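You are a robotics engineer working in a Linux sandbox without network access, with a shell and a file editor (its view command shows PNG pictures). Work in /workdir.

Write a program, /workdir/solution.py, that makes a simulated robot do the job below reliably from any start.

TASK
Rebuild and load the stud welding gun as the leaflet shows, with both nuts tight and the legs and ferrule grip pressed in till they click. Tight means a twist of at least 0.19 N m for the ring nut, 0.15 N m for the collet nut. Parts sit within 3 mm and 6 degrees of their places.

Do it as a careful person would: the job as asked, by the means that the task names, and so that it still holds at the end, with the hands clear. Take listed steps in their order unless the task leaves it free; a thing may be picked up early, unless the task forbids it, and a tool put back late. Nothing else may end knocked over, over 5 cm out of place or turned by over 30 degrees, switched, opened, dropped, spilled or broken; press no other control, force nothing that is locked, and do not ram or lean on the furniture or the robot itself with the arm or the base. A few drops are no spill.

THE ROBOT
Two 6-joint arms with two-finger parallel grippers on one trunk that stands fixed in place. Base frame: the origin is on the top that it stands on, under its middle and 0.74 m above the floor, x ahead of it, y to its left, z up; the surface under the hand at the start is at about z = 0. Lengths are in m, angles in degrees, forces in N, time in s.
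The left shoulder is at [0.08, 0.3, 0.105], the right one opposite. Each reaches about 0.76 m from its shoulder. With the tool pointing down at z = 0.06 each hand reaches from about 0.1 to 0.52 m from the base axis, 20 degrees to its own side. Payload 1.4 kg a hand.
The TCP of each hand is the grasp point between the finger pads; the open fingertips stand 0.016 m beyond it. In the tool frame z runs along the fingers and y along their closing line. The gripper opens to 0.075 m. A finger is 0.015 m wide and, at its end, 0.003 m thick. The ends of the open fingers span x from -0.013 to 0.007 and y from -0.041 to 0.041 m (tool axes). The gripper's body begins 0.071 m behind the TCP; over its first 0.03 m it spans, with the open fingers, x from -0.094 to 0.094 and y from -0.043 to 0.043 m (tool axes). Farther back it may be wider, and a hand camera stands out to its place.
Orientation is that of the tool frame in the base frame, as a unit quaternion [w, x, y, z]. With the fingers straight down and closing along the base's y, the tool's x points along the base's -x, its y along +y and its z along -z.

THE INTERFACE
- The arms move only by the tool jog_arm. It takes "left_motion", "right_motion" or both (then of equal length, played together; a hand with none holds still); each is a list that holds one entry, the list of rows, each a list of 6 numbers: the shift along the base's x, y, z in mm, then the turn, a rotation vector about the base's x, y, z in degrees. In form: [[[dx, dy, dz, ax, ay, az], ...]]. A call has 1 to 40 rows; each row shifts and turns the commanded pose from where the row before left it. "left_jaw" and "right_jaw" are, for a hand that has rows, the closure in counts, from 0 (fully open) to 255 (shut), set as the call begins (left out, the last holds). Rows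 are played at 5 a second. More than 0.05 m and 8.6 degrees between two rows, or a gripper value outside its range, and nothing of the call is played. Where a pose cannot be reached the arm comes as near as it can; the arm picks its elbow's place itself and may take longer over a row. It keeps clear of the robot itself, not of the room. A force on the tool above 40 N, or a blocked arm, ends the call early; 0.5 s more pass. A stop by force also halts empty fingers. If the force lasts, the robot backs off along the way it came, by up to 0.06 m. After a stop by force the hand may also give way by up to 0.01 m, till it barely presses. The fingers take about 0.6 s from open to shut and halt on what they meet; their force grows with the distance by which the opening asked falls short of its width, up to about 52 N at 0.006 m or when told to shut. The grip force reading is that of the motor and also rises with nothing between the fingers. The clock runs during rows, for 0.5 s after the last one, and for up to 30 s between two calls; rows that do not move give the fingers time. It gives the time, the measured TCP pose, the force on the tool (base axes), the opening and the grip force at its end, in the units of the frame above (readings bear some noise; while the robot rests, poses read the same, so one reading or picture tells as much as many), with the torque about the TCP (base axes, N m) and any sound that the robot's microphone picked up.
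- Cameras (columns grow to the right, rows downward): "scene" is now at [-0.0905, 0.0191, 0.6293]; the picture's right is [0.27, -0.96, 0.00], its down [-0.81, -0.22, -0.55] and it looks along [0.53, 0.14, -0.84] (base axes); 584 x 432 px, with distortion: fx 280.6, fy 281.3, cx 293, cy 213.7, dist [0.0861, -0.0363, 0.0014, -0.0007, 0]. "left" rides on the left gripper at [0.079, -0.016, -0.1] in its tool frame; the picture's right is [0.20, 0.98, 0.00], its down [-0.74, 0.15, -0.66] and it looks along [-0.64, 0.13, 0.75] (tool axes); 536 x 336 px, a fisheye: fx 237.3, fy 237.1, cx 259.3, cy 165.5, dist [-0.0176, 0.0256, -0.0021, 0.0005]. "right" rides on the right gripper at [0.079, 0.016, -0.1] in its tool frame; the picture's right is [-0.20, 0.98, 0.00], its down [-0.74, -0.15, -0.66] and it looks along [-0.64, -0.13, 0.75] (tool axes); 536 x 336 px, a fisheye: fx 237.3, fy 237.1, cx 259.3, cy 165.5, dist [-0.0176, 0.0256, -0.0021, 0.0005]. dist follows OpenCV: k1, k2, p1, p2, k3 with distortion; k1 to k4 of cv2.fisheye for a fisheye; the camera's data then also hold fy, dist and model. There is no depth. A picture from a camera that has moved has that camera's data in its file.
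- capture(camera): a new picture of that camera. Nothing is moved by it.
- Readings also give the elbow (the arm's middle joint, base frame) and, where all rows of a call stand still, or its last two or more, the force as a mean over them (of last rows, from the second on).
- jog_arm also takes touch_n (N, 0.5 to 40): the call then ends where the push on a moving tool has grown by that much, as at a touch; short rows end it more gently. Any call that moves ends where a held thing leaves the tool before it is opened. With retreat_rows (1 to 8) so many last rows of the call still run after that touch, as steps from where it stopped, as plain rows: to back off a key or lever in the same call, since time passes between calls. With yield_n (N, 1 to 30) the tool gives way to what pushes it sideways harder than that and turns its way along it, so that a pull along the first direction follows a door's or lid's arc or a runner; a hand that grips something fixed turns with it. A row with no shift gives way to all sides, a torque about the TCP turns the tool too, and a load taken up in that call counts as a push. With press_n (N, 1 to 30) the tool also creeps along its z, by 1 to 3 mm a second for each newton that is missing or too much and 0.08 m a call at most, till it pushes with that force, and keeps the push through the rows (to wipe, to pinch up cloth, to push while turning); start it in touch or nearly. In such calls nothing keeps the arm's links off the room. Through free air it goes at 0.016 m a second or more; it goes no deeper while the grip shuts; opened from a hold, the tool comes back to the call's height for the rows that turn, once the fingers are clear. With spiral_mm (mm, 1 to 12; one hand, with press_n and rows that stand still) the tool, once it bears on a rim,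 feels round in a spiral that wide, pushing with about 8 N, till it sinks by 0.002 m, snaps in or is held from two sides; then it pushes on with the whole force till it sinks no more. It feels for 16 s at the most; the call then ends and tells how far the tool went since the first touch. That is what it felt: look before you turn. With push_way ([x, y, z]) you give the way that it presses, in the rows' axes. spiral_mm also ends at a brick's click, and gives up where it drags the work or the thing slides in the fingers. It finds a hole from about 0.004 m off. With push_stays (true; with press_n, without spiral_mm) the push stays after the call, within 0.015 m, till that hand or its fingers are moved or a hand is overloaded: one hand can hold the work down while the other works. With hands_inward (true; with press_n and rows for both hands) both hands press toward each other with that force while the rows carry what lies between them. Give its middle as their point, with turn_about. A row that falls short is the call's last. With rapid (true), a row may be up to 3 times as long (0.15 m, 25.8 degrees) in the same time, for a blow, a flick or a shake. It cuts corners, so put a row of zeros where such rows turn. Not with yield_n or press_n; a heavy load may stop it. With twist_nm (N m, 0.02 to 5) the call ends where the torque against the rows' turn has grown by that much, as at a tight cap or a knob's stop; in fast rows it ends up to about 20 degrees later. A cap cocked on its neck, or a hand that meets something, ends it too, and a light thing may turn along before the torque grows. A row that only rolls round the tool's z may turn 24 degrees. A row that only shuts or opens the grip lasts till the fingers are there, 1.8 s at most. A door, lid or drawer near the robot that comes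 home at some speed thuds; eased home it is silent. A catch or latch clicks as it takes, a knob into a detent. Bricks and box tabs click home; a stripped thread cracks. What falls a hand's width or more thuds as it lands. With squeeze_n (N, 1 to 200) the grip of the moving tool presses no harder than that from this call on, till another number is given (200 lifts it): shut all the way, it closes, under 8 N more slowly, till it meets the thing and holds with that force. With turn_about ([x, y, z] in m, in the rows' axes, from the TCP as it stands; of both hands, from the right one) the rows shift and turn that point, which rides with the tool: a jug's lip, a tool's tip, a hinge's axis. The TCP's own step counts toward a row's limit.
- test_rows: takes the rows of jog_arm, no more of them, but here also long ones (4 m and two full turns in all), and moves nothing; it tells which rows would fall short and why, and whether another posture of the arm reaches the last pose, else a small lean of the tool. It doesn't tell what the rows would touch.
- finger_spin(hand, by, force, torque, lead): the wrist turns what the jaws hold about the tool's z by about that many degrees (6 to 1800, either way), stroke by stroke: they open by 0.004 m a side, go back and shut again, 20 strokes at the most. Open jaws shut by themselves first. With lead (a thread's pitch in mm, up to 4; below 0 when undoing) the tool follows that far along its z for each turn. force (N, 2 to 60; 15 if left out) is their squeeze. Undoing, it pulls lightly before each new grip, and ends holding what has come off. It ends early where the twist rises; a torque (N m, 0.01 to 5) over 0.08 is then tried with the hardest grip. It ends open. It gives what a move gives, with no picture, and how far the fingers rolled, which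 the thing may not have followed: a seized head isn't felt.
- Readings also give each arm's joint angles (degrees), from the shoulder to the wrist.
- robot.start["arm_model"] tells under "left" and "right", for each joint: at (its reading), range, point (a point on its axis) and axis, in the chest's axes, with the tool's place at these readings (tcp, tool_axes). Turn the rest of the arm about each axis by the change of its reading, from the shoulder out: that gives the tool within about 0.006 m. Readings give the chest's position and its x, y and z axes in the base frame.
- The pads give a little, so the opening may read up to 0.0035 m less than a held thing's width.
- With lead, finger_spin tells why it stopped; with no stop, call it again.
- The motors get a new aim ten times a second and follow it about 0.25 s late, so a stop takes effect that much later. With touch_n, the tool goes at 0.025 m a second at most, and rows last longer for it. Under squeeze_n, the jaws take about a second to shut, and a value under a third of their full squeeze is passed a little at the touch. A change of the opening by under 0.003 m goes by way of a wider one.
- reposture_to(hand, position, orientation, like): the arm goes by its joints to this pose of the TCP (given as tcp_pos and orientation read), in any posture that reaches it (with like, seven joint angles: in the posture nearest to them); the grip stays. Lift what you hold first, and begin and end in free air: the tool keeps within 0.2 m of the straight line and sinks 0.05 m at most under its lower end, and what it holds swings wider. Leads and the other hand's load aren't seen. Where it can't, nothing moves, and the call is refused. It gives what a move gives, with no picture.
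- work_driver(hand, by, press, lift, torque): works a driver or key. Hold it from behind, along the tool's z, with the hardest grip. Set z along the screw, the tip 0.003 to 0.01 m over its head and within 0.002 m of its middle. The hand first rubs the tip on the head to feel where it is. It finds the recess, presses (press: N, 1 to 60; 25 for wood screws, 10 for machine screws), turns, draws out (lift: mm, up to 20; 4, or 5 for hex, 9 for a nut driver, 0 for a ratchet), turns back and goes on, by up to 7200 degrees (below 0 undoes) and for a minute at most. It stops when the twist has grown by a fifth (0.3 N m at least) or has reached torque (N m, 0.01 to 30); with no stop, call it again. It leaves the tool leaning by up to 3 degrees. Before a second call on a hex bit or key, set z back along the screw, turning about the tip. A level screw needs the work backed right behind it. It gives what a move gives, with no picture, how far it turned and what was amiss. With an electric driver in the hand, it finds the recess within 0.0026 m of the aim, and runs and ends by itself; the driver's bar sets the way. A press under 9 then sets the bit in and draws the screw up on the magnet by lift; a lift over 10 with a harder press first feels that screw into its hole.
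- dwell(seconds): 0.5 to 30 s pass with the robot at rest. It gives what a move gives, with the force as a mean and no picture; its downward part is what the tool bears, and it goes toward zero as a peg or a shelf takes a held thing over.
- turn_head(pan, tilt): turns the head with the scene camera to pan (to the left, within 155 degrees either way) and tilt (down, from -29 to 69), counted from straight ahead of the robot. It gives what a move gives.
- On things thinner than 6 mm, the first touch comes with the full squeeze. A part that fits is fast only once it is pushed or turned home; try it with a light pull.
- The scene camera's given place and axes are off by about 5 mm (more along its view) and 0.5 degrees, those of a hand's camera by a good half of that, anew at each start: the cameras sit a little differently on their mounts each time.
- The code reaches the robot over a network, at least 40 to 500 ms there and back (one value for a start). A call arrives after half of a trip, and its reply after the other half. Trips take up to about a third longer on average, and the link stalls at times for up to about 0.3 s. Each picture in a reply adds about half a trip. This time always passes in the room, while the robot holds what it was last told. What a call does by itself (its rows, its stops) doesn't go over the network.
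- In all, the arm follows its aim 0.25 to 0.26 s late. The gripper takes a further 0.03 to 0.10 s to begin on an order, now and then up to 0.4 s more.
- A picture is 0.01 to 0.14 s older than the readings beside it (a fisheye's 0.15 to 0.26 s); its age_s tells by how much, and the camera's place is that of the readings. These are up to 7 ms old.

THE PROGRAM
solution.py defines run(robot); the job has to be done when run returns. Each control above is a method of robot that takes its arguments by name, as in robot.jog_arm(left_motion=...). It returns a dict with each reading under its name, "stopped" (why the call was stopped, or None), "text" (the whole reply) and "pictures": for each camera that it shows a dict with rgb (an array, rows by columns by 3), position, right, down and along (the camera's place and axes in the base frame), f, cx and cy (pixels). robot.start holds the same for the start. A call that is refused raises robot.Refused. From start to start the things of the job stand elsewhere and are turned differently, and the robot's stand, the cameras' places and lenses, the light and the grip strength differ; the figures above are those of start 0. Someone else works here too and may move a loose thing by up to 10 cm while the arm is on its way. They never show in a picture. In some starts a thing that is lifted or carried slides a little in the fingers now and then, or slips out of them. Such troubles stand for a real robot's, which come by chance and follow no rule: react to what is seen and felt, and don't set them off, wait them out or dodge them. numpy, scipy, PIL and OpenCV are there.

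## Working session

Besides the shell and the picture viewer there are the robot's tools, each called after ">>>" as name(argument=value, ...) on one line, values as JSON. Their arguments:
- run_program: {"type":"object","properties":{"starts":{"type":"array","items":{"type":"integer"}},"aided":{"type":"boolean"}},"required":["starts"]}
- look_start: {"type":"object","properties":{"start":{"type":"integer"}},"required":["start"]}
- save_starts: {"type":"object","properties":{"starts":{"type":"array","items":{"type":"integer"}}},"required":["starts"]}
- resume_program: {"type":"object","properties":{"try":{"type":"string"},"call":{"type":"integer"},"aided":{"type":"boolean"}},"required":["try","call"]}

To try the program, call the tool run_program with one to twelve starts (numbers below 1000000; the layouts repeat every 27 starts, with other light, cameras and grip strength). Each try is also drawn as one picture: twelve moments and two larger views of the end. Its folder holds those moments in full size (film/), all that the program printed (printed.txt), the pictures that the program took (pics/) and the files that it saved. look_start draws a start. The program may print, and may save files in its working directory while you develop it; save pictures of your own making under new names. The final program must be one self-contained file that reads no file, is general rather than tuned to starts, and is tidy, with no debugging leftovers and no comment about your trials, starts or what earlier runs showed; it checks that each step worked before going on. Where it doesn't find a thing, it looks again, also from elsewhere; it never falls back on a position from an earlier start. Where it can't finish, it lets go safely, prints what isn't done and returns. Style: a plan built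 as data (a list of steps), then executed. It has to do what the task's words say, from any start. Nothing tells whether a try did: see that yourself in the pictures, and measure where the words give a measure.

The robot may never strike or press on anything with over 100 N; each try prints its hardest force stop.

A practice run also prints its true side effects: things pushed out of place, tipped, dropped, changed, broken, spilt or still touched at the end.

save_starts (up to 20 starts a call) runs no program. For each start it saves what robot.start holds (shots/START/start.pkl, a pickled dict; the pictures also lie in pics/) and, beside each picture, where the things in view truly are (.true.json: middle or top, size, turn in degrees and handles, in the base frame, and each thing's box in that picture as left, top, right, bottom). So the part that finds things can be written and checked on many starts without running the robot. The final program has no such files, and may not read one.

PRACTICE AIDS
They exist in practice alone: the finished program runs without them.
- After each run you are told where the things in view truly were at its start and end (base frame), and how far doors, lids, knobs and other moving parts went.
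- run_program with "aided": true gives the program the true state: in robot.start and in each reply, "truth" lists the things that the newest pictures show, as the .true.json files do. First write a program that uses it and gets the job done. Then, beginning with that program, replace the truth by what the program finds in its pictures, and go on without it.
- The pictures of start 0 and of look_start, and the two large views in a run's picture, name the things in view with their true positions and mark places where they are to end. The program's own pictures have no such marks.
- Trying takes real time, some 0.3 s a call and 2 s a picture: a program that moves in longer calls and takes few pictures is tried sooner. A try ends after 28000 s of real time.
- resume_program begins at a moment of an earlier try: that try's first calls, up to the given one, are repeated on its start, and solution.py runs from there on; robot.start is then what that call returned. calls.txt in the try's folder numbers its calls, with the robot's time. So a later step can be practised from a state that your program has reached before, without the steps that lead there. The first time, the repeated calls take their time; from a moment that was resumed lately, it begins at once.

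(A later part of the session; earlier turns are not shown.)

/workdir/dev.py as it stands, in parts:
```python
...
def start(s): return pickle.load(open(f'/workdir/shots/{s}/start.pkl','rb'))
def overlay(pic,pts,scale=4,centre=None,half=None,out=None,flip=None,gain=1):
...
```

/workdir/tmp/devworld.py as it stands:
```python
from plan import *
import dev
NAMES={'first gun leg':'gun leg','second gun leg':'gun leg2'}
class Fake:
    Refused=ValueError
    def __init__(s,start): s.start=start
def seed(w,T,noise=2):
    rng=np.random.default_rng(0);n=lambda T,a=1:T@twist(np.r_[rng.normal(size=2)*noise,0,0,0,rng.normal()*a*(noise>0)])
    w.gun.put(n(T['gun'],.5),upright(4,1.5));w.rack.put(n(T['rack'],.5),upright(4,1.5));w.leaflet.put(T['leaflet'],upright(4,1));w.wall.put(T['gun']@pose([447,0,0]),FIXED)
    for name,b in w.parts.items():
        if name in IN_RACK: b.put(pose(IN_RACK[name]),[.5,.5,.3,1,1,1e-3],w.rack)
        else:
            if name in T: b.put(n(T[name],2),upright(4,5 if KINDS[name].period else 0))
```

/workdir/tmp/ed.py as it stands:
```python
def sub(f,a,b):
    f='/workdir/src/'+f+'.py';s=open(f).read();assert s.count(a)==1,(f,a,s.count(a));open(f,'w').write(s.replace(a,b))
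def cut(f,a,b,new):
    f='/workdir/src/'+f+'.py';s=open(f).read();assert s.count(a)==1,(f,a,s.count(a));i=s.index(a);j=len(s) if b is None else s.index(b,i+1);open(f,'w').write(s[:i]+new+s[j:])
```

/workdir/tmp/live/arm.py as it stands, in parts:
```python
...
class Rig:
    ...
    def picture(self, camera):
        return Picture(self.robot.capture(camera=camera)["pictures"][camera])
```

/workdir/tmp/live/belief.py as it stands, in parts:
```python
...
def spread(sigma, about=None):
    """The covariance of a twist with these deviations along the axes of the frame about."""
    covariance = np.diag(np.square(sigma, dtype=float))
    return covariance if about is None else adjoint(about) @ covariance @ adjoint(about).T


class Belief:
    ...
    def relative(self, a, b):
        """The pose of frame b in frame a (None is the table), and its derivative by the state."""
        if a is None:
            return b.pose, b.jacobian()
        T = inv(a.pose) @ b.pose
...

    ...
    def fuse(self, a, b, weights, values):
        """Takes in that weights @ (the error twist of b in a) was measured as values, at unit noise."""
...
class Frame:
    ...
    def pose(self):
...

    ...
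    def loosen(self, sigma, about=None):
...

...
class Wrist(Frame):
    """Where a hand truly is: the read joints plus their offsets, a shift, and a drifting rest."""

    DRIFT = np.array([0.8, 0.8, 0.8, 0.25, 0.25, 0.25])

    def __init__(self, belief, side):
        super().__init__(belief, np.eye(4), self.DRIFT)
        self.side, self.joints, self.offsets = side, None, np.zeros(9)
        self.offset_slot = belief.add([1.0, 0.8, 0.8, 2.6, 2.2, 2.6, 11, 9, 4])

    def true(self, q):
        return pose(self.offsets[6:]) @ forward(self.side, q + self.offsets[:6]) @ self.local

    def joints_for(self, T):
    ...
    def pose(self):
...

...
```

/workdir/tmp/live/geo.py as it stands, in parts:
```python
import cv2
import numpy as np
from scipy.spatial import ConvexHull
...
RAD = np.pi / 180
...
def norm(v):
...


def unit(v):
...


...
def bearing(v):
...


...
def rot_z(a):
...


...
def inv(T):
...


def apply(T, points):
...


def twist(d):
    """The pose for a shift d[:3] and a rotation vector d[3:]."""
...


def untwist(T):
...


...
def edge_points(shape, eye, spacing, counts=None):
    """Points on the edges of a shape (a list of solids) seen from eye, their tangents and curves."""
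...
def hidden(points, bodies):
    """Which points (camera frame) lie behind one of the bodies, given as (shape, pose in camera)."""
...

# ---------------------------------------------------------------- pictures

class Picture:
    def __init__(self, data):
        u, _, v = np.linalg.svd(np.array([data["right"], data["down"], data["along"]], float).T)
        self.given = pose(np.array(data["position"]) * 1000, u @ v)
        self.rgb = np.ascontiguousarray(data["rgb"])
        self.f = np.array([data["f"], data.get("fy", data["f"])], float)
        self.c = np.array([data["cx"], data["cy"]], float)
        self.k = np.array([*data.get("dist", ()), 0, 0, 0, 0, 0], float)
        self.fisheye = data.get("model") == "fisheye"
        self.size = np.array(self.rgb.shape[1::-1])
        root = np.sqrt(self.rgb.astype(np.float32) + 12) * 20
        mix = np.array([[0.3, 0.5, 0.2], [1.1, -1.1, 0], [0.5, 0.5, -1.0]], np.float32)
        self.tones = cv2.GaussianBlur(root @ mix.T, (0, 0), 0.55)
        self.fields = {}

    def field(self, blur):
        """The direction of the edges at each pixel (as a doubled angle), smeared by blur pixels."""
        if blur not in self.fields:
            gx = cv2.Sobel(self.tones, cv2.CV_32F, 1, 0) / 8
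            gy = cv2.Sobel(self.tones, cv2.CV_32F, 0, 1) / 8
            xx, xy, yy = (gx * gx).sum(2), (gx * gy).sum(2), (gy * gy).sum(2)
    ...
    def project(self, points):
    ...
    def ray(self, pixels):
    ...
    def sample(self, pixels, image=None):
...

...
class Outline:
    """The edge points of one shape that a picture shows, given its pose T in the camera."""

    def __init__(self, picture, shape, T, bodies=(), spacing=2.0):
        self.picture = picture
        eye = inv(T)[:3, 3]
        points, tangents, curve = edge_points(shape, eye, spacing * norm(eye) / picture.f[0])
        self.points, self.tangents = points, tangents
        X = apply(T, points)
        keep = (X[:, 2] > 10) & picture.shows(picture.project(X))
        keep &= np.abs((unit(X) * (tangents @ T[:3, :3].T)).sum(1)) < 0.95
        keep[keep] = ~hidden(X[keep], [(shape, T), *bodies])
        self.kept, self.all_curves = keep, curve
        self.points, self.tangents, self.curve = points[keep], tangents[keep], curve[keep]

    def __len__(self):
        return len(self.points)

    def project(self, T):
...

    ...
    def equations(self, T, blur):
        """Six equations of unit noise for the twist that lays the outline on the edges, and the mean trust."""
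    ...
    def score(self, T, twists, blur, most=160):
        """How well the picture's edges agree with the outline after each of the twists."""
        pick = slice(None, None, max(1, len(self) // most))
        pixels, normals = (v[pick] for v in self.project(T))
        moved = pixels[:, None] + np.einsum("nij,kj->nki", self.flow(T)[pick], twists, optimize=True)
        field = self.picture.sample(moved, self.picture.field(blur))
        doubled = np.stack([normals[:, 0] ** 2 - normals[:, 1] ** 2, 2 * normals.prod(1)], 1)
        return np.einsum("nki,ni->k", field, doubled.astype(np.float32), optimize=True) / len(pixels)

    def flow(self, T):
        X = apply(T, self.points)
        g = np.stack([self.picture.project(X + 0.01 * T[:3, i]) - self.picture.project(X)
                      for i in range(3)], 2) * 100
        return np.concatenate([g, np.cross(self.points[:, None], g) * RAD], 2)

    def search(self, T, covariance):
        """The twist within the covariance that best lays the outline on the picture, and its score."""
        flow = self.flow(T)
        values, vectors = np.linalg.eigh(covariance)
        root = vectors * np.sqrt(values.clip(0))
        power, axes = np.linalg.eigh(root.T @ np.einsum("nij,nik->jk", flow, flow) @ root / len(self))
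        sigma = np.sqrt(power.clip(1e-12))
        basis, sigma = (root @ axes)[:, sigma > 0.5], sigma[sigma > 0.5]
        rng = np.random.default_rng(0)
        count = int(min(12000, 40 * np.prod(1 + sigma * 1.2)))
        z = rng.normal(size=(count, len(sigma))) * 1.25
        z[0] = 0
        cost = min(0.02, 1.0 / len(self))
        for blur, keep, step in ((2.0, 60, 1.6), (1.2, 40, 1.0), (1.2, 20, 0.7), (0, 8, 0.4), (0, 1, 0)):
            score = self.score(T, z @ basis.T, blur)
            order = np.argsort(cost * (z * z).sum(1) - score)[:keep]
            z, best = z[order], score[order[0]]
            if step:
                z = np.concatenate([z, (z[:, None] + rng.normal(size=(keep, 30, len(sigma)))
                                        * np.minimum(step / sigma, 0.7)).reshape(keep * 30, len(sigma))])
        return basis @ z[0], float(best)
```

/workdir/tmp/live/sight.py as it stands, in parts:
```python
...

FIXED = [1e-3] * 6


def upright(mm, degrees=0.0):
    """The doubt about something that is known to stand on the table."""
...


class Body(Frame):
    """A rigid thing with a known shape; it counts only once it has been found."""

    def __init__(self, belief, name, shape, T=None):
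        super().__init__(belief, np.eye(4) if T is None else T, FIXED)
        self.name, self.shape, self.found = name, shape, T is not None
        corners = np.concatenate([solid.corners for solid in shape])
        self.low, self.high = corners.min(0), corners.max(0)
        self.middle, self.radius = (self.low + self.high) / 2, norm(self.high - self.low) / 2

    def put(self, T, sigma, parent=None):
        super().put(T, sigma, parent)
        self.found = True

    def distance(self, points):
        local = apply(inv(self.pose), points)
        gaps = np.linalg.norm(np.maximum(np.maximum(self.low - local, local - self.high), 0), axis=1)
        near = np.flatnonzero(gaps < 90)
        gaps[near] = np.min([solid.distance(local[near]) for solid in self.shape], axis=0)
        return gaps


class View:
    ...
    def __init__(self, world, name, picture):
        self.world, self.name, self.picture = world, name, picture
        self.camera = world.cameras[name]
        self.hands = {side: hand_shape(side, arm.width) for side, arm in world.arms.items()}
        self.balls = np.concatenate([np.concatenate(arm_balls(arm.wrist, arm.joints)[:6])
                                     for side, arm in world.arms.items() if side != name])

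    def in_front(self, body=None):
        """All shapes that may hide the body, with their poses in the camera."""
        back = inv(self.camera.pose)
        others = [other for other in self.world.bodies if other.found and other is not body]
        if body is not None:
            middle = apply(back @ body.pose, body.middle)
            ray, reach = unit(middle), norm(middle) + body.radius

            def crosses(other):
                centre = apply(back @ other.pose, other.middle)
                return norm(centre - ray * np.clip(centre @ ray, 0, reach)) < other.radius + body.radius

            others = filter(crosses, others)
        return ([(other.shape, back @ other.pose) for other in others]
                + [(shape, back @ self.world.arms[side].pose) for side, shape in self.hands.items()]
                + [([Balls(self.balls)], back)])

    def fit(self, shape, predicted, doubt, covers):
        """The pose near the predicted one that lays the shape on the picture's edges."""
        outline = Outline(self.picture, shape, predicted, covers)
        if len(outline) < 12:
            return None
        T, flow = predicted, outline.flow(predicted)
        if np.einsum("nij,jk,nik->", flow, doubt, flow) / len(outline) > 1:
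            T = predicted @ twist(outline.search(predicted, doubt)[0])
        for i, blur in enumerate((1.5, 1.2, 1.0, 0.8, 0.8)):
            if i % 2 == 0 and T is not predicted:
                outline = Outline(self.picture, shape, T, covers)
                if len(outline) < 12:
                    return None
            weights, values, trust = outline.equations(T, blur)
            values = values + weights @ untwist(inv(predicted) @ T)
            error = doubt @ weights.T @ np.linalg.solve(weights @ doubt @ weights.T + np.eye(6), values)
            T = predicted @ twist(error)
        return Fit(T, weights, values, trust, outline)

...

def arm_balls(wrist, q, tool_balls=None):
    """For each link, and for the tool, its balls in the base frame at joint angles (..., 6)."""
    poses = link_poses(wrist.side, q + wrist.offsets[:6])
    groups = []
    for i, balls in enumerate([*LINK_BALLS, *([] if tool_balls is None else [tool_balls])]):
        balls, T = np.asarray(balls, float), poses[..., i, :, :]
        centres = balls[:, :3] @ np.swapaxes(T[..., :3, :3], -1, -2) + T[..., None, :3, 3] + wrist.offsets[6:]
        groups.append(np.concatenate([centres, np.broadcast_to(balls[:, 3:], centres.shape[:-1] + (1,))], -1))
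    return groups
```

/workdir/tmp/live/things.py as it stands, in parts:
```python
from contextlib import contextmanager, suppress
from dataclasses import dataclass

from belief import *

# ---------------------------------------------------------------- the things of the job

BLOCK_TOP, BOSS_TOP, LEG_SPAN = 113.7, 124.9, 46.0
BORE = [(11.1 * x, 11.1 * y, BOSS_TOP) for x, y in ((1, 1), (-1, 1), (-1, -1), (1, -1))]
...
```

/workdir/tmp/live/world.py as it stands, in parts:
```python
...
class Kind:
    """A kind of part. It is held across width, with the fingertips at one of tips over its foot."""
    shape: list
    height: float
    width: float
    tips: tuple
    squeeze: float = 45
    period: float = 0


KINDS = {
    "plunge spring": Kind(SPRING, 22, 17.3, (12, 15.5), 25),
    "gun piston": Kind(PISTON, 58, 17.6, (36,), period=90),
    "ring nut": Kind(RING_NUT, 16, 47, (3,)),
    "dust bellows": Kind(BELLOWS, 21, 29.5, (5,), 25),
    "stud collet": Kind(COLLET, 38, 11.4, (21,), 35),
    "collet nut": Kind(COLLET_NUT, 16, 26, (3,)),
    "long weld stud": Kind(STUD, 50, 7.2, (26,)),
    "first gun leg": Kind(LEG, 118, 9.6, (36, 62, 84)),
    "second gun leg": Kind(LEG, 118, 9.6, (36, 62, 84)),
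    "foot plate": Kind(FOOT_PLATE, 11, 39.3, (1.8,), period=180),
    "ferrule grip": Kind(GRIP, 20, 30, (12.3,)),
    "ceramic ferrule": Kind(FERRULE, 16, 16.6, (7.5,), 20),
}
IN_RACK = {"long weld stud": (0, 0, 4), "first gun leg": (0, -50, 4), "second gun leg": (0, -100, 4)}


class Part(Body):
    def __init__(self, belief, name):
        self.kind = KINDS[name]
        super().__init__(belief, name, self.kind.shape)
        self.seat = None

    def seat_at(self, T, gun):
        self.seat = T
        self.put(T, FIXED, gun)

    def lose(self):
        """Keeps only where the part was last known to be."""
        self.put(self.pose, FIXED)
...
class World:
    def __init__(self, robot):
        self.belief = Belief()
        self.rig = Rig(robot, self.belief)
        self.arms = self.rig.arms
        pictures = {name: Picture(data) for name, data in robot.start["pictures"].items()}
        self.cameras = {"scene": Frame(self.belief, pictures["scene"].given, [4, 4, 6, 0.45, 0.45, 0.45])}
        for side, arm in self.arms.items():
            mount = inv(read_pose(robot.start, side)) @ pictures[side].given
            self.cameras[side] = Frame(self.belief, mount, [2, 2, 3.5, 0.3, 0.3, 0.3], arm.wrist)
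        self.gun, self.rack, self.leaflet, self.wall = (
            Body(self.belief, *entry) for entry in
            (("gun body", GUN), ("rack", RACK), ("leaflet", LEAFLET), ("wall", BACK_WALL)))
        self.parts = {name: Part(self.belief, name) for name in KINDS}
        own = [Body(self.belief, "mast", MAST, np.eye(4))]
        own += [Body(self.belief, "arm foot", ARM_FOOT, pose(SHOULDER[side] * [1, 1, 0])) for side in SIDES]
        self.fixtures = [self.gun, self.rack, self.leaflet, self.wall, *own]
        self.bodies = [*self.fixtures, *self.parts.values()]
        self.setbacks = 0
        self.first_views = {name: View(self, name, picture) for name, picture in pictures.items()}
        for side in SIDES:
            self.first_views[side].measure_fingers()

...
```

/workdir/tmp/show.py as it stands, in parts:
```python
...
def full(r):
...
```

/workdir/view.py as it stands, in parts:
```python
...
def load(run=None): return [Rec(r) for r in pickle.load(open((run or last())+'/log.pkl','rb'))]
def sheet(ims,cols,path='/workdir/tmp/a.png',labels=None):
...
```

```bash
cd /workdir && cat > tmp/t.py <<'E'
from ed import *
sub('geo','''        self.fields = {}

''','''        self.fields, self.tints = {}, None

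    def calibrate(self, pixels, before=None):
        """Relates all colours to that of the lit table, which most of these pixels show; returns that colour."""
        logs = np.log(cv2.GaussianBlur(self.rgb.astype(np.float32), (0, 0), 0.5) + 8)
        tints = logs @ np.array([[1 / 3, 1, 0], [1 / 3, -1, -1], [1 / 3, 0, 1]], np.float32)
        table = before
        if len(pixels):
            found = self.sample(pixels[:, None], tints)[:, 0]
            usual = np.median(found, 0) if before is None else before
            found = found[np.abs(found - usual)[:, 1:].max(1) < 0.04]
            if len(found) > 40 or before is None:
                table = np.median(found[found[:, 0] >= np.median(found[:, 0])], 0)
        self.tints = tints - table.astype(np.float32)
        return table

    def evidence(self, tint, blur=0):
        """For each pixel how likely it shows this tint (from 0 to 1), smeared by blur pixels."""
        if (tint, blur) not in self.fields:
            if blur:
                found = cv2.GaussianBlur(self.evidence(tint), (0, 0), blur)
            else:
                like = tint.likeness(self.tints)
                found = like / (like + 0.06 + (0 if tint is BENCH else self.evidence(BENCH)))
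            self.fields[tint, blur] = found
        return self.fields[tint, blur]

''')
sub('geo','''# ---------------------------------------------------------------- pictures

''','''# ---------------------------------------------------------------- pictures

@dataclass(frozen=True)
class Tint:
    """A colour against the table's, in logarithms: the range of its brightness, its red and its blue over
    green, and how much these two scatter."""
    brightness: tuple
    hue: tuple
    scatter: tuple

    def likeness(self, tints):
        light, hue = tints[..., 0], tints[..., 1:]
        if norm(self.hue) > 0.3:
            hue = hue * np.minimum(1, 1.1 * norm(self.hue) / (np.hypot(hue[..., :1], hue[..., 1:]) + 1e-6))
        off = (hue - np.float32(self.hue)) / np.float32(self.scatter)
        return np.exp(-0.5 * (off[..., 0] ** 2 + off[..., 1] ** 2 + ((light - light.clip(*self.brightness)) / 0.08) ** 2))


BENCH = Tint((-1.2, 0.04), (0.005, -0.02), (0.02, 0.035))


''')
sub('geo','import cv2\n','from contextlib import contextmanager, suppress\nfrom dataclasses import dataclass\n\nimport cv2\n')
sub('things','from contextlib import contextmanager, suppress\nfrom dataclasses import dataclass\n\n','')
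sub('things','''BLOCK_TOP, BOSS_TOP,''','''BLUE = Tint((-2.2, -0.2), (-0.33, 0.52), (0.14, 0.14))
ORANGE = Tint((-2.4, -0.1), (0.52, -0.5), (0.16, 0.2))
YELLOW = Tint((-1.8, 0.1), (0.13, -0.6), (0.08, 0.17))
RED = Tint((-1.6, -0.2), (0.9, 0.02), (0.2, 0.12))
BLACK = Tint((-2.6, -0.7), (-0.06, 0.15), (0.04, 0.07))
SILVER = Tint((-1.3, 0.5), (-0.06, 0.12), (0.035, 0.05))
CREAM = Tint((0.14, 0.5), (-0.03, 0.04), (0.03, 0.04))
PAPER = Tint((-0.5, 0.5), (-0.05, 0.1), (0.02, 0.025))
WOOD = Tint((-1.0, 0.15), (0.08, -0.1), (0.025, 0.035))

BLOCK_TOP, BOSS_TOP,''')
sub('sight','''                                     for side, arm in world.arms.items() if side != name])
''','''                                     for side, arm in world.arms.items() if side != name])
        pixels, shown = self.shows(WORK_AREA)
        world.table_colours[name] = picture.calibrate(pixels[shown], world.table_colours.get(name))

    def shows(self, points, body=None):
        """The pixels of points of the base frame, and which of the points are in plain view."""
        local = apply(inv(self.camera.pose), points)
        pixels = self.picture.project(local)
        shown = (local[:, 2] > 10) & self.picture.shows(pixels)
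        shown[shown] = ~hidden(local[shown], self.in_front(body))
        return pixels, shown
''')
sub('sight','''FIXED = [1e-3] * 6
''','''FIXED = [1e-3] * 6
WORK_AREA = np.array([(x, y, 0.0) for x in range(-60, 661, 15) for y in range(-690, 691, 15)
                      if 110 < np.hypot(x - 60, abs(y) - 300) < 590 and np.hypot(x, y) > 70])
''')
sub('world','''        self.setbacks = 0
''','''        self.setbacks, self.table_colours = 0, {}
''')
E
./py tmp/t.py; cat > tmp/t2.py <<'E'
from dev import *
from devworld import *
ims=[]
pal=[(BLUE,(0,80,255)),(ORANGE,(255,128,0)),(YELLOW,(255,255,0)),(RED,(255,0,0)),(BLACK,(140,0,160)),(SILVER,(0,200,200)),(CREAM,(255,255,255)),(WOOD,(0,200,0)),(BENCH,(50,50,50))]
for s in (3,9,21):
    w=World(Fake(start(s)))
    for n,v in w.first_views.items():
        e=np.stack([v.picture.evidence(t) for t,c in pal],-1);im=np.array([c for t,c in pal])[e.argmax(-1)]*e.max(-1)[...,None];im=im.astype(np.uint8)
        ims.append(im if n=='scene' else im[::-1,::-1])
sheet(ims,3)
E
./py tmp/t2.py
```

```text
(no output)
```

View /workdir/tmp/a.png

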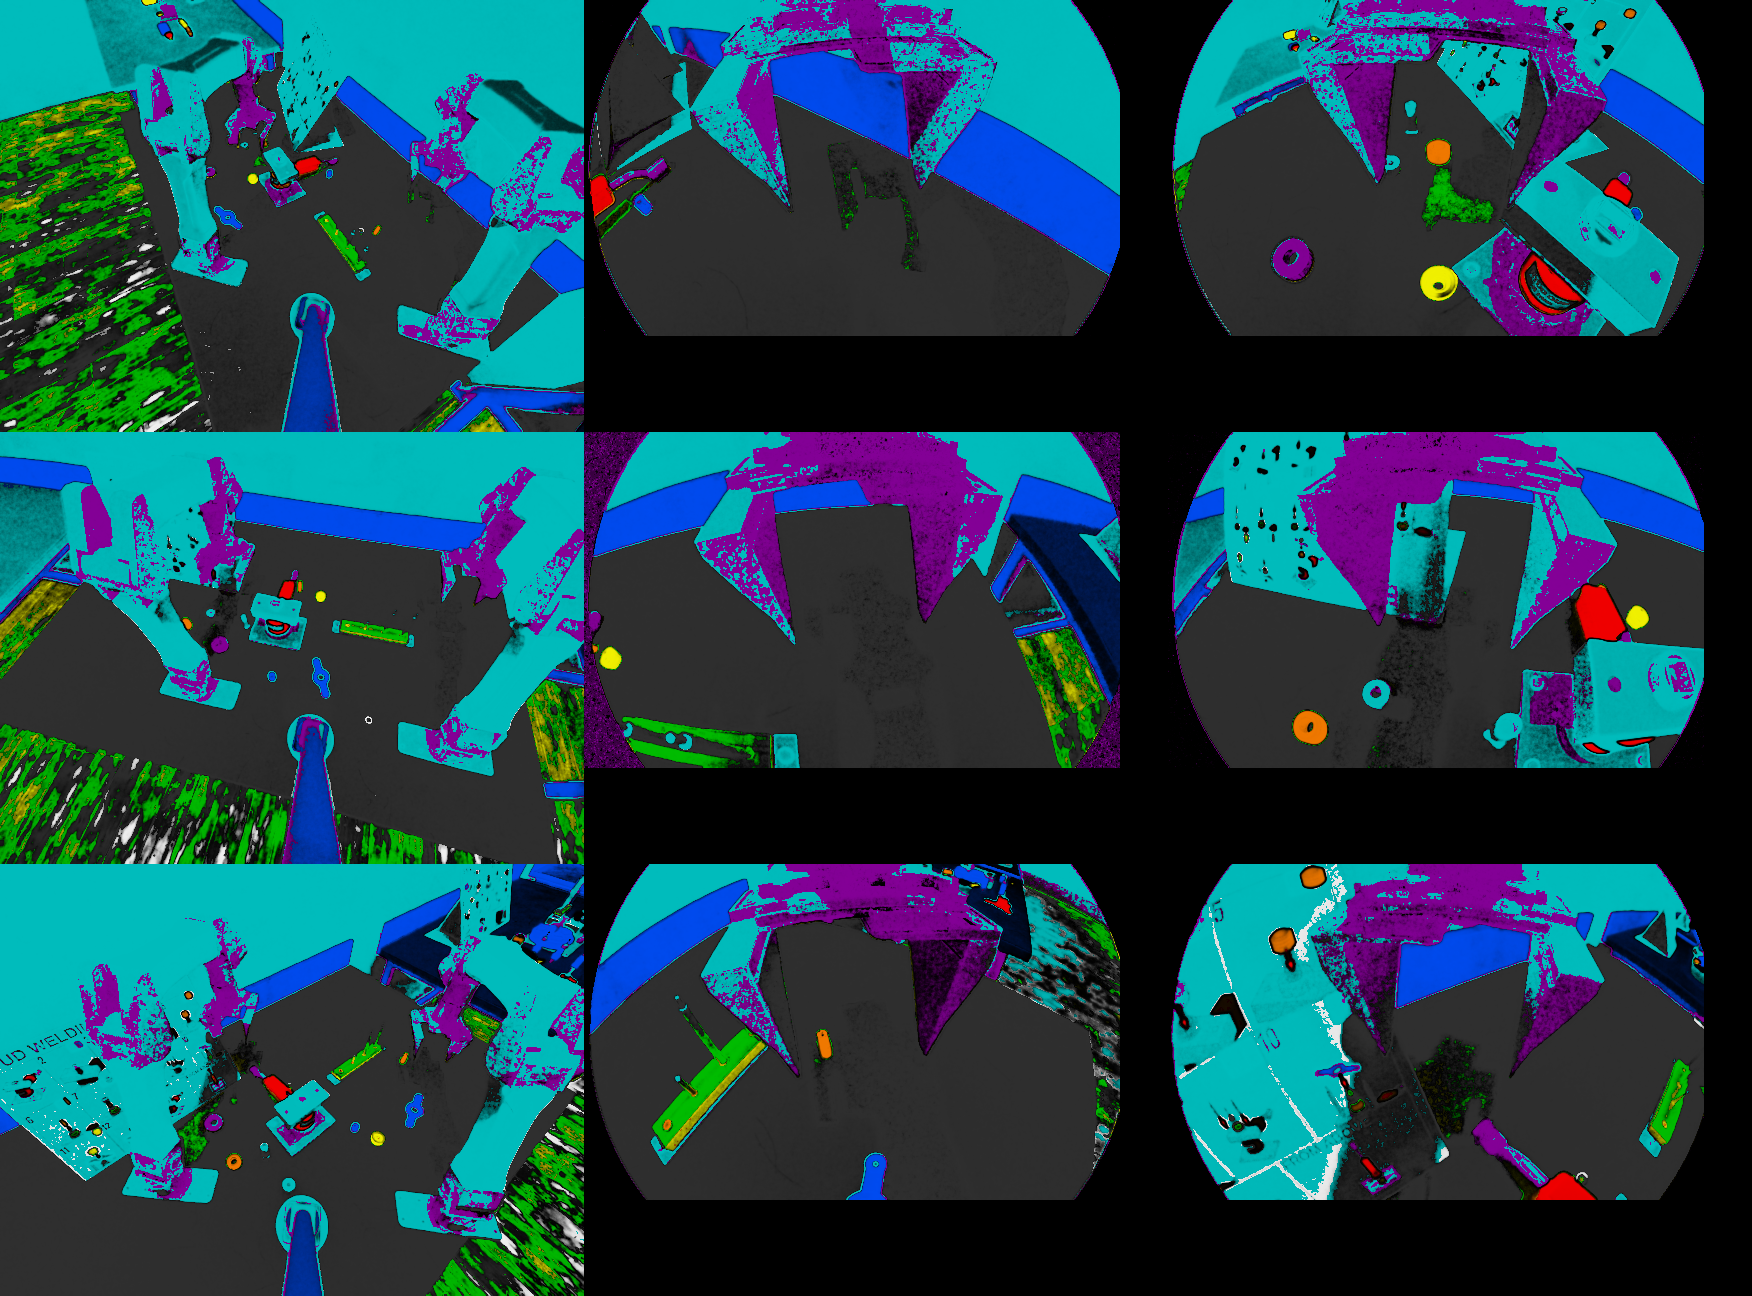

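```bash
cd /workdir && cat > tmp/t.py <<'E'
from ed import *
# colour-aware outlines
cut('geo','    def __init__(self, picture, shape, T, bodies=(), spacing=2.0):','    def __len__','''    def __init__(self, picture, shape, T, bodies=(), tint=None):
        self.picture, self.tint = picture, tint
        eye = inv(T)[:3, 3]
        points, tangents, curve = edge_points(shape, eye, 2 * norm(eye) / picture.f[0])
        X, along = apply(T, points), tangents @ T[:3, :3].T
        keep = (X[:, 2] > 10) & picture.shows(picture.project(X)) & (np.abs((unit(X) * along).sum(1)) < 0.95)
        keep[keep] = ~hidden(X[keep], [(shape, T), *bodies])
        self.points, self.tangents, self.curve = points[keep], tangents[keep], curve[keep]
        self.outward = np.zeros(len(self))
        if tint is not None:
            aside = unit(np.cross(along, X))[keep] * max(1.0, norm(eye) / picture.f[0])
            ahead, behind = (hidden(3 * (X[keep] + sign * aside), [(shape, T)]) for sign in (1, -1))
            self.outward = behind * 1.0 - ahead

''')
sub('geo','''    """The edge points of one shape that a picture shows, given its pose T in the camera."""''',
 '''    """The edge points of one shape that a picture shows, given its pose T in the camera.

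    With the shape's tint, its silhouette also counts as a border of that tint."""''')
sub('geo','''        return np.einsum("nki,ni->k", field, doubled.astype(np.float32), optimize=True) / len(pixels)
''','''        score = np.einsum("nki,ni->k", field, doubled.astype(np.float32), optimize=True) / len(pixels)
        return score + self.border(moved, normals, self.outward[pick], blur)

    def border(self, pixels, normals, outward, blur):
        """For pixels (n, k, 2), by how much the tint falls off across the silhouette."""
        rim = outward != 0
        if not rim.any():
            return np.zeros(pixels.shape[1])
        step = (normals * outward[:, None])[rim, None] * (1.2 + 0.6 * blur)
        evidence = self.picture.evidence(self.tint, blur)
        inner, outer = (self.picture.sample(pixels[rim] + sign * step, evidence) for sign in (-1, 1))
        return (inner - outer).mean(0)

    def contrast(self, T):
        pixels, normals = self.project(T)
        return float(self.border(pixels[:, None], normals, self.outward, 0)[0])
''')
sub('geo','''    def flow(self, T):
''','''    def flow(self, T):
        """How each point moves in the picture for a twist of the shape."""
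''')
sub('geo','''within the covariance that best lays the outline on the picture, and its score."""''','''within the covariance that best lays the outline on the picture."""''')
sub('geo','''            score = self.score(T, z @ basis.T, blur)
            order = np.argsort(cost * (z * z).sum(1) - score)[:keep]
            z, best = z[order], score[order[0]]
''','''            z = z[np.argsort(cost * (z * z).sum(1) - self.score(T, z @ basis.T, blur))[:keep]]
''')
sub('geo','return basis @ z[0], float(best)','return basis @ z[0]')
sub('sight','''name, shape, T=None):
        super().__init__(belief, np.eye(4) if T is None else T, FIXED)
        self.name, self.shape, self.found = name, shape, T is not None''','''name, shape, T=None, tint=None):
        super().__init__(belief, np.eye(4) if T is None else T, FIXED)
        self.name, self.shape, self.tint, self.found = name, shape, tint, T is not None''')
cut('sight','    def fit(self, shape','def arm_balls','''    def fit(self, shape, predicted, doubt, covers, tint=None):
        """The pose near the predicted one that lays the shape on the picture's edges."""
        outline = Outline(self.picture, shape, predicted, covers, tint)
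        if len(outline) < 12:
            return None
        T, flow = predicted, outline.flow(predicted)
        if np.einsum("nij,jk,nik->", flow, doubt, flow) / len(outline) > 1:
            T = predicted @ twist(outline.search(predicted, doubt))
        for i, blur in enumerate((1.5, 1.2, 1.0, 0.8, 0.8)):
            if i % 2 == 0 and T is not predicted:
                outline = Outline(self.picture, shape, T, covers, tint)
                if len(outline) < 12:
                    return None
            weights, values, trust = outline.equations(T, blur)
            values = values + weights @ untwist(inv(predicted) @ T)
            error = doubt @ weights.T @ np.linalg.solve(weights @ doubt @ weights.T + np.eye(6), values)
            T = predicted @ twist(error)
        return Fit(T, weights, values, trust, outline.contrast(T), outline)

    def find(self, body, extra=0):
        T = self.world.belief.relative(self.camera, body)[0]
        doubt = self.world.belief.doubt(self.camera, body) + extra
        return self.fit(body.shape, T, doubt, self.in_front(body), body.tint)

    def measure(self, body, least=0.4):
        """Sharpens the belief with the body's edges; tells whether it was seen about where expected."""
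        fit = self.find(body) if body.found else None
        if fit is None:
            return False
        wrist = self.camera.parent
        if fit.merit < 0.9 and wrist not in (None, body.parent):
            wider = self.find(body, spread(wrist.PLAY, inv(body.pose) @ wrist.pose))
            if wider is not None and wider.merit > max(fit.merit + 0.12, least + 0.15):
                wrist.loosen(wrist.PLAY)
                fit = wider
        if fit.merit >= least:
            self.world.belief.fuse(self.camera, body, fit.weights, fit.values)
        return fit.merit >= least

    def measure_fingers(self):
        belief, wrist = self.world.belief, self.camera.parent
        fit = self.fit(self.hands[self.name], inv(self.camera.local), belief.doubt(self.camera, wrist), [])
        if fit is not None and fit.trust > 0.3:
            belief.fuse(self.camera, wrist, fit.weights, fit.values)


@dataclass
class Fit:
    """A measured pose in a camera, its equations, and how well edges and tint agree with it."""
    pose: np.ndarray
    weights: np.ndarray
    values: np.ndarray
    trust: float
    contrast: float
    outline: Outline

    @property
    def merit(self):
        return self.trust + 0.5 * max(self.contrast, 0)


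''')
sub('belief','''0.25, 0.25, 0.25])
''','''0.25, 0.25, 0.25])
    PLAY = 3.5 * DRIFT
''')
sub('sight','''        self.balls = np.concatenate([np''','''        self.hand_poses = {side: arm.pose for side, arm in world.arms.items() if side != name}
        self.balls = np.concatenate([np''')
sub('sight','''                + [(shape, back @ self.world.arms[side].pose) for side, shape in self.hands.items()]''',
'''                + [(shape, back @ self.hand_poses.get(side, self.world.arms[side].pose))
                   for side, shape in self.hands.items()]''')
cut('world','    shape: list','IN_RACK','''    shape: list
    tint: Tint
    height: float
    width: float
    tips: tuple
    squeeze: float = 45
    period: float = 0


KINDS = {
    "plunge spring": Kind(SPRING, BLUE, 22, 17.3, (12, 15.5), 25),
    "gun piston": Kind(PISTON, SILVER, 58, 17.6, (36,), period=90),
    "ring nut": Kind(RING_NUT, BLACK, 16, 47, (3,)),
    "dust bellows": Kind(BELLOWS, ORANGE, 21, 29.5, (5,), 25),
    "stud collet": Kind(COLLET, ORANGE, 38, 11.4, (21,), 35),
    "collet nut": Kind(COLLET_NUT, SILVER, 16, 26, (3,)),
    "long weld stud": Kind(STUD, SILVER, 50, 7.2, (26,)),
    "first gun leg": Kind(LEG, SILVER, 118, 9.6, (36, 62, 84)),
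    "second gun leg": Kind(LEG, SILVER, 118, 9.6, (36, 62, 84)),
    "foot plate": Kind(FOOT_PLATE, BLUE, 11, 39.3, (1.8,), period=180),
    "ferrule grip": Kind(GRIP, YELLOW, 20, 30, (12.3,)),
    "ceramic ferrule": Kind(FERRULE, CREAM, 16, 16.6, (7.5,), 20),
}
''')
sub('world','''        self.seat = None

    def seat_at''','''        self.seat = None

    @property
    def tint(self):
        """Grey parts show their tint only against the table."""
        return self.kind.tint if self.parent is None or norm(self.kind.tint.hue) > 0.3 else None

    def seat_at''')
sub('sight','''name, shape, T=None, tint=None):''','''name, shape, T=None):''')
sub('sight','''self.name, self.shape, self.tint, self.found = name, shape, tint, T is not None''','''self.name, self.shape, self.found = name, shape, T is not None''')
sub('sight','''it counts only once it has been found."""

''','''it counts only once it has been found."""

    tint = None

''')
E
./py tmp/t.py
cat > src/fixtures.py <<'E'
from handling import *

# ---------------------------------------------------------------- finding the gun, the rack, the leaflet and the wall


def lattice(xs, ys, zs):
    return np.array([(x, y, z) for x in xs for y in ys for z in zs], float)


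def on_board(xs, shares):
    """Points in the plane of the leaflet's face, so far from its foot to its top."""
    return np.array([(x, -95 + 150 * share, 4 + 260 * share) for x in xs for share in shares])


# Points of each fixture that show a tint (weight above 0) or must not show it.
GUN_SIGNS = [(lattice((65, 85, 105, 125), (-7, 7), [64]), RED, 1.5),
             (lattice((-18, 18), (-48, -25, 25, 48), [BLOCK_TOP]), SILVER, 1),
             (lattice([-45], (-62, 0, 62), [8]), SILVER, 0.5),
             (lattice([-80], (-60, -20, 20, 60), [0]), BENCH, 0.5)]
RACK_SIGNS = [(lattice((-9, 9), range(-110, 61, 34), [18]), WOOD, 1.5),
              (lattice((-42, 42), range(-110, 61, 56), [0]), BENCH, 1),
              (lattice([0], (-160, 110), [0]), BENCH, 0.3),
              (lattice((-8, 8), (-131, 81), [3]), SILVER, 0.5)]
LEAFLET_SIGNS = [(on_board(range(-190, 191, 38), (0.07, 0.4, 0.93)), PAPER, 1),
                 (on_board((-190, 190), (0.2, 0.55, 0.7, 0.8)), PAPER, 0.4),
                 (lattice(range(-190, 191, 38), [-120], [0]), BENCH, 1),
                 (on_board((-235, 235), (0.05, 0.2, 0.35, 0.5, 0.65, 0.8)), PAPER, -0.8)]
WALL_SIGNS = [(lattice([0], range(-900, 901, 60), (15, 80)), BLUE, 1),
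              (lattice([-20], range(-900, 901, 60), [0]), BENCH, 0.5),
              (lattice([0], range(-900, 901, 60), [125]), BLUE, -0.5)]


def planar(place):
    return pose((place[0], place[1], 0), rot_z(place[2]))


class Ballot:
    """Lets the colours in some views vote on where a fixture stands."""

    def __init__(self, views, signs):
        self.votes = []
        for view in views:
            picture = view.picture
            pixels = np.mgrid[:picture.size[1]:3, :picture.size[0]:3][::-1].transpose(1, 2, 0).astype(float)
            covered = hidden(3000 * picture.ray(pixels).reshape(-1, 3), view.in_front()).reshape(pixels.shape[:2])
            free = cv2.resize(np.float32(~covered & picture.shows(pixels)), tuple(map(int, picture.size)))
            self.votes += [(picture, inv(view.camera.pose), points, (picture.evidence(tint, 1.2) - 0.4) * free * weight)
                           for points, tint, weight in signs]

    def count(self, places):
        """The votes for places (n, 3), each an x, a y and a yaw."""
        cos, sin, total = np.cos(places[:, 2:] * RAD), np.sin(places[:, 2:] * RAD), 0
        for picture, back, points, votes in self.votes:
            x, y, z = points.T
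            local = apply(back, np.stack([places[:, :1] + cos * x - sin * y, places[:, 1:2] + sin * x + cos * y,
                                          z + 0 * cos], -1))
            pixels = picture.project(local)
            total = total + (picture.sample(pixels, votes) * picture.shows(pixels) * (local[..., 2] > 0)).mean(1)
        return total

    def favourites(self, places, step, count):
        """The best distinct places near these, which lie about step apart."""
        rng = np.random.default_rng(0)
        for keep, share in ((150, 0.5), (100, 0.3), (100, 0.15), (1000, 0)):
            votes = np.concatenate([self.count(places[i:i + 8000]) for i in range(0, len(places), 8000)])
            places = places[np.argsort(-votes)[:keep]]
            if share:
                places = np.vstack([places, (places[:, None] + rng.normal(size=(keep, 20, 3)) * share * step).reshape(-1, 3)])
        chosen = []
        while len(places) and len(chosen) < count:
            chosen.append(places[0])
            places = places[np.abs((places - places[0]) / step).max(1) > 1.5]
        return chosen


def find_fixture(views, body, signs, places, step):
    """Puts a fixture at the place that its colours suggest and its edges bear out best."""
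    doubt, options = upright(step[0] / 2.5, step[2] / 2.5), []
    for place in Ballot(views, signs).favourites(places, np.array(step), 5):
        body.put(planar(place), doubt)
        fits = [fit for fit in (view.find(body) for view in views) if fit is not None]
        points = sum(len(fit.outline) for fit in fits)
        options.append((sum(fit.trust * len(fit.outline) for fit in fits) / (points + 60), planar(place)))
    trust, T = max(options, key=lambda option: option[0])
    body.put(T, doubt)
    body.found = trust > 0.33 and any([view.measure(body) for view in views])
    return body.found


def find_wall(views, wall):
    places = np.array([(far * np.cos(a * RAD), far * np.sin(a * RAD), a)
                       for far in range(300, 1200, 15) for a in range(-180, 180, 2)])
    ballot = Ballot(views, WALL_SIGNS)
    place = ballot.favourites(places, np.array([15, 15, 2]), 1)[0]
    if ballot.count(place[None])[0] > 0.08 * len(views):
        wall.put(planar(place), FIXED)


def stock_rack(world, view):
    """Finds the end of the rack at which the legs stand, and puts the stud and the legs in their holes."""
    rack, options = world.rack, []
    for T in (rack.pose @ pose((0, -50, 0), rot_z(180)), rack.pose):
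        rack.put(T, upright(2, 0.5))
        for name, hole in IN_RACK.items():
            world.parts[name].put(pose(hole), [0.5, 0.5, 0.3, 1, 1, 1e-3], rack)
        options.append((sum(fit.trust for fit in (view.find(world.parts[name]) for name in IN_RACK) if fit), T))
    rack.put(max(options, key=lambda option: option[0])[1], upright(5, 1))
    view.measure(rack)
    return options
E
cat > tmp/fx.py <<'E'
from dev import *
from devworld import *
from fixtures import *
import time
Ls=pickle.load(open('/workdir/tmp/layouts.pkl','rb'))
def err(b,T): d=untwist(inv(T)@b.pose);return '%s(%.0f,%.0f,%.1f)'%('' if b.found else 'NO',d[0],d[1],d[5])
for s in map(int,sys.argv[1:]) if len(sys.argv)>1 else range(40):
    w=World(Fake(start(s)));v=[w.first_views['scene']];T=Ls[s%27];t=time.time()
    near=np.array([(*p[:2],a) for p in WORK_AREA for a in range(0,360,10)])
    find_fixture(v,w.gun,GUN_SIGNS,near,(15,15,10))
    find_fixture(v,w.rack,RACK_SIGNS,np.array([(*p[:2],a) for p in WORK_AREA for a in range(0,180,6)]),(15,15,6));o=stock_rack(w,v[0])
    find_fixture(v,w.leaflet,LEAFLET_SIGNS,lattice(range(-100,1001,30),range(-900,901,30),range(0,360,8)),(30,30,8))
    find_wall(v,w.wall);W=inv(T['gun']@pose([447,0,0]))@w.wall.pose
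    print(s,err(w.gun,T['gun']),err(w.rack,T['rack']),'%.1f/%.1f'%(o[0][0],o[1][0]),err(w.leaflet,T['leaflet']),'wall',w.wall.found,'%.0f %.1f'%(W[0,3],bearing(W[:,0])),'%.0fs'%(time.time()-t),flush=True)
E
./py tmp/fx.py
```

```text
0 (-2,4,-0.4) (33,-6,-21.2) 0.8/0.0 NO(112,-32,87.1) wall True -69 -14.1 3s
1 NO(304,284,102.8) (7,-2,0.1) 0.9/2.1 NO(663,-208,48.7) wall True -462 40.5 3s
2 NO(135,494,-28.7) (7,5,-0.4) 0.9/2.0 (-6,6,0.2) wall True 12 -0.5 3s
3 (-2,2,0.4) (-0,4,1.8) 0.0/0.0 (-1,-6,0.9) wall True -308 -67.4 3s
4 (-5,-1,0.6) (-9,-3,3.1) 0.0/0.0 (1,-6,0.1) wall True -771 -123.2 3s
5 (4,-3,-0.3) (-33,-12,16.3) 0.8/0.0 (1,5,-0.5) wall True -486 -81.4 3s
6 NO(223,95,-23.3) (-13,-11,-0.6) 2.5/1.0 NO(545,-448,11.8) wall True -1086 -176.9 3s
7 (3,2,0.2) (-39,-69,-131.7) 0.0/0.0 (-4,1,-0.3) wall True -1659 -163.5 3s
8 NO(213,139,-53.8) (-1,-5,-0.1) 2.2/0.9 (-55,-3,-0.1) wall True -1142 -175.7 3s
9 (-2,-6,-0.5) (-6,-9,0.5) 0.8/0.0 NO(123,4,100.8) wall True 4 1.2 3s
10 NO(279,375,-51.3) (2,-5,0.2) 0.7/2.2 NO(88,-474,141.1) wall True 16 -1.5 3s
11 NO(344,182,114.1) (6,1,1.1) 2.5/0.8 NO(26,-366,-54.5) wall True -1012 119.8 3s
12 (10,-2,0.1) (-43,193,99.4) 1.1/1.4 NO(176,-403,-48.5) wall True 23 4.9 4s
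13 (7,4,-0.4) (42,-6,-20.9) 0.8/0.0 NO(-119,-189,-32.1) wall True -1559 -176.8 3s
14 NO(281,176,104.0) (-4,-3,1.3) 1.5/0.9 NO(-62,-387,-71.8) wall True -1678 -177.5 3s
15 (12,-6,-0.0) (27,-11,-9.3) 0.7/0.0 NO(119,-78,86.4) wall True -1679 -166.8 3s
16 (8,-2,-0.5) (7,-52,-179.8) 0.1/0.0 NO(122,37,80.7) wall True 2 2.8 3s
17 NO(300,273,-56.2) (1,15,0.2) 1.0/2.1 NO(698,-64,59.9) wall True 5 -0.7 3s
18 (-9,13,0.9) (19,313,-82.4) 0.4/0.4 (-20,-14,1.0) wall True -730 78.8 3s
19 NO(52,44,-82.9) (7,10,-0.7) 1.6/0.6 NO(816,-317,-114.7) wall True -1023 120.1 3s
20 NO(279,192,118.3) (11,-10,-2.6) 1.6/0.5 (6,15,-0.7) wall True 73 3.4 3s
21 NO(213,168,58.3) (-472,223,-1.2) 0.4/0.9 NO(-125,-1,-76.2) wall True -1307 139.1 3s
22 NO(302,177,89.0) (-6,7,-0.9) 1.6/0.6 NO(107,-122,91.0) wall True -1075 -175.0 3s
23 (2,5,0.3) (12,3,-6.0) 0.8/0.0 NO(107,-32,89.3) wall True -1112 -169.8 3s
24 (5,1,-0.1) (4,-0,0.4) 1.7/0.6 NO(95,-17,84.6) wall True -1833 -166.9 3s
25 NO(277,335,-71.4) (-6,1,0.5) 0.9/2.2 NO(119,8,92.0) wall True -17 1.1 3s
26 NO(207,174,-76.9) (-5,4,-0.5) 1.0/2.1 NO(697,70,73.4) wall True -1815 174.0 3s
27 (5,-2,0.2) (43,418,100.9) 0.7/0.9 NO(115,-25,86.8) wall True -1648 -167.6 3s
28 NO(265,248,106.2) (3,8,0.9) 0.8/1.9 (-79,-3,0.4) wall True -470 40.0 3s
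29 NO(104,231,-34.1) (5,1,0.6) 1.0/2.2 (-2,1,0.5) wall True 8 0.2 3s
30 (-0,-1,-0.4) (-3,-2,1.0) 0.0/0.0 (4,2,0.0) wall True -6 -4.6 3s
31 (4,-7,-0.3) (-536,354,-88.7) 0.5/0.5 NO(872,-3,-74.4) wall True 4 0.0 3s
32 (4,4,-0.1) (-555,360,83.8) 0.4/0.8 (-6,5,-0.6) wall True 4 -5.4 3s
33 NO(46,23,-85.3) (3,-6,0.2) 1.5/0.5 (-7,-0,0.5) wall True -1700 -171.3 3s
34 NO(138,42,-80.3) (5,-8,-0.7) 1.5/0.6 (2,5,-0.1) wall True 253 17.3 3s
35 NO(300,219,-69.3) (0,1,0.6) 1.2/2.1 NO(625,-552,50.5) wall True -281 28.4 3s
36 (11,1,-0.2) (8,-0,1.3) 0.8/0.0 NO(117,15,100.8) wall True 17 -0.2 3s
37 NO(325,202,123.3) (15,4,0.0) 2.4/0.9 NO(105,-71,-34.3) wall True -1027 119.3 3s
38 NO(337,181,117.8) (1,7,0.4) 2.4/0.8 (-6,-2,-0.4) wall True -162 18.6 3s
39 (-4,1,0.3) (-58,193,100.5) 1.1/1.4 NO(203,-449,-51.3) wall True 2 1.5 4s
```

```bash
cd /workdir && cat > tmp/t.py <<'E'
from dev import *
from devworld import *
P=np.array([start(s)['pictures']['scene']['position'] for s in range(40)])*1000;print(np.percentile(P,[0,25,50,75,100],axis=0).round())
for side in SIDES:
    P=np.array([start(s)[side+'_tcp_pos'] for s in range(40)])*1000;print(side,np.percentile(P,[0,25,50,75,100],axis=0).round().tolist(),P[21])
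print(np.percentile([start(s)['head pan, tilt'] for s in range(40)],[0,50,100],axis=0))
from show import *
L=load('runs/032_start3')+load('runs/032_start21')+load('runs/032_start20');c=[]
for r in L:
    if r['cam']!='scene':
        X=apply(inv(r['camT']),[(-30,0,200)])[0];c.append((np.arctan2(np.hypot(X[0]*.6,X[1]),X[2]),r))
c.sort(key=lambda x:x[0]);ims=[]
for a,r in (c[0],c[8]):
    p=full(r);pts=[p.project(apply(inv(r['camT']),[(x,0,z) for z in range(0,600,25)])) for x in (0,-100)]
    ims.append(overlay(p,pts,centre=(260,166),half=(260,165),out=700));print(r['camT'][:3,3].round())
sheet(ims,2)
E
./py tmp/t.py
```

```text
[[-98. -31. 620.]
 [-91.  -1. 626.]
 [-88.   7. 629.]
 [-87.  14. 632.]
 [-78.  22. 643.]]
left [[305.0, 221.0, 106.0], [393.0, 295.0, 113.0], [397.0, 295.0, 118.0], [398.0, 296.0, 125.0], [399.0, 296.0, 146.0]] [384.5 222.2 145.6]
right [[387.0, -296.0, 119.0], [396.0, -296.0, 119.0], [397.0, -295.0, 123.0], [398.0, -295.0, 124.0], [399.0, -220.0, 126.0]] [ 397.6 -295.5  119.1]
[[-23.8  46.6]
 [  5.6  56.8]
 [ 18.7  64.5]]
[175. 158.  99.]
[380. 166. 272.]
```

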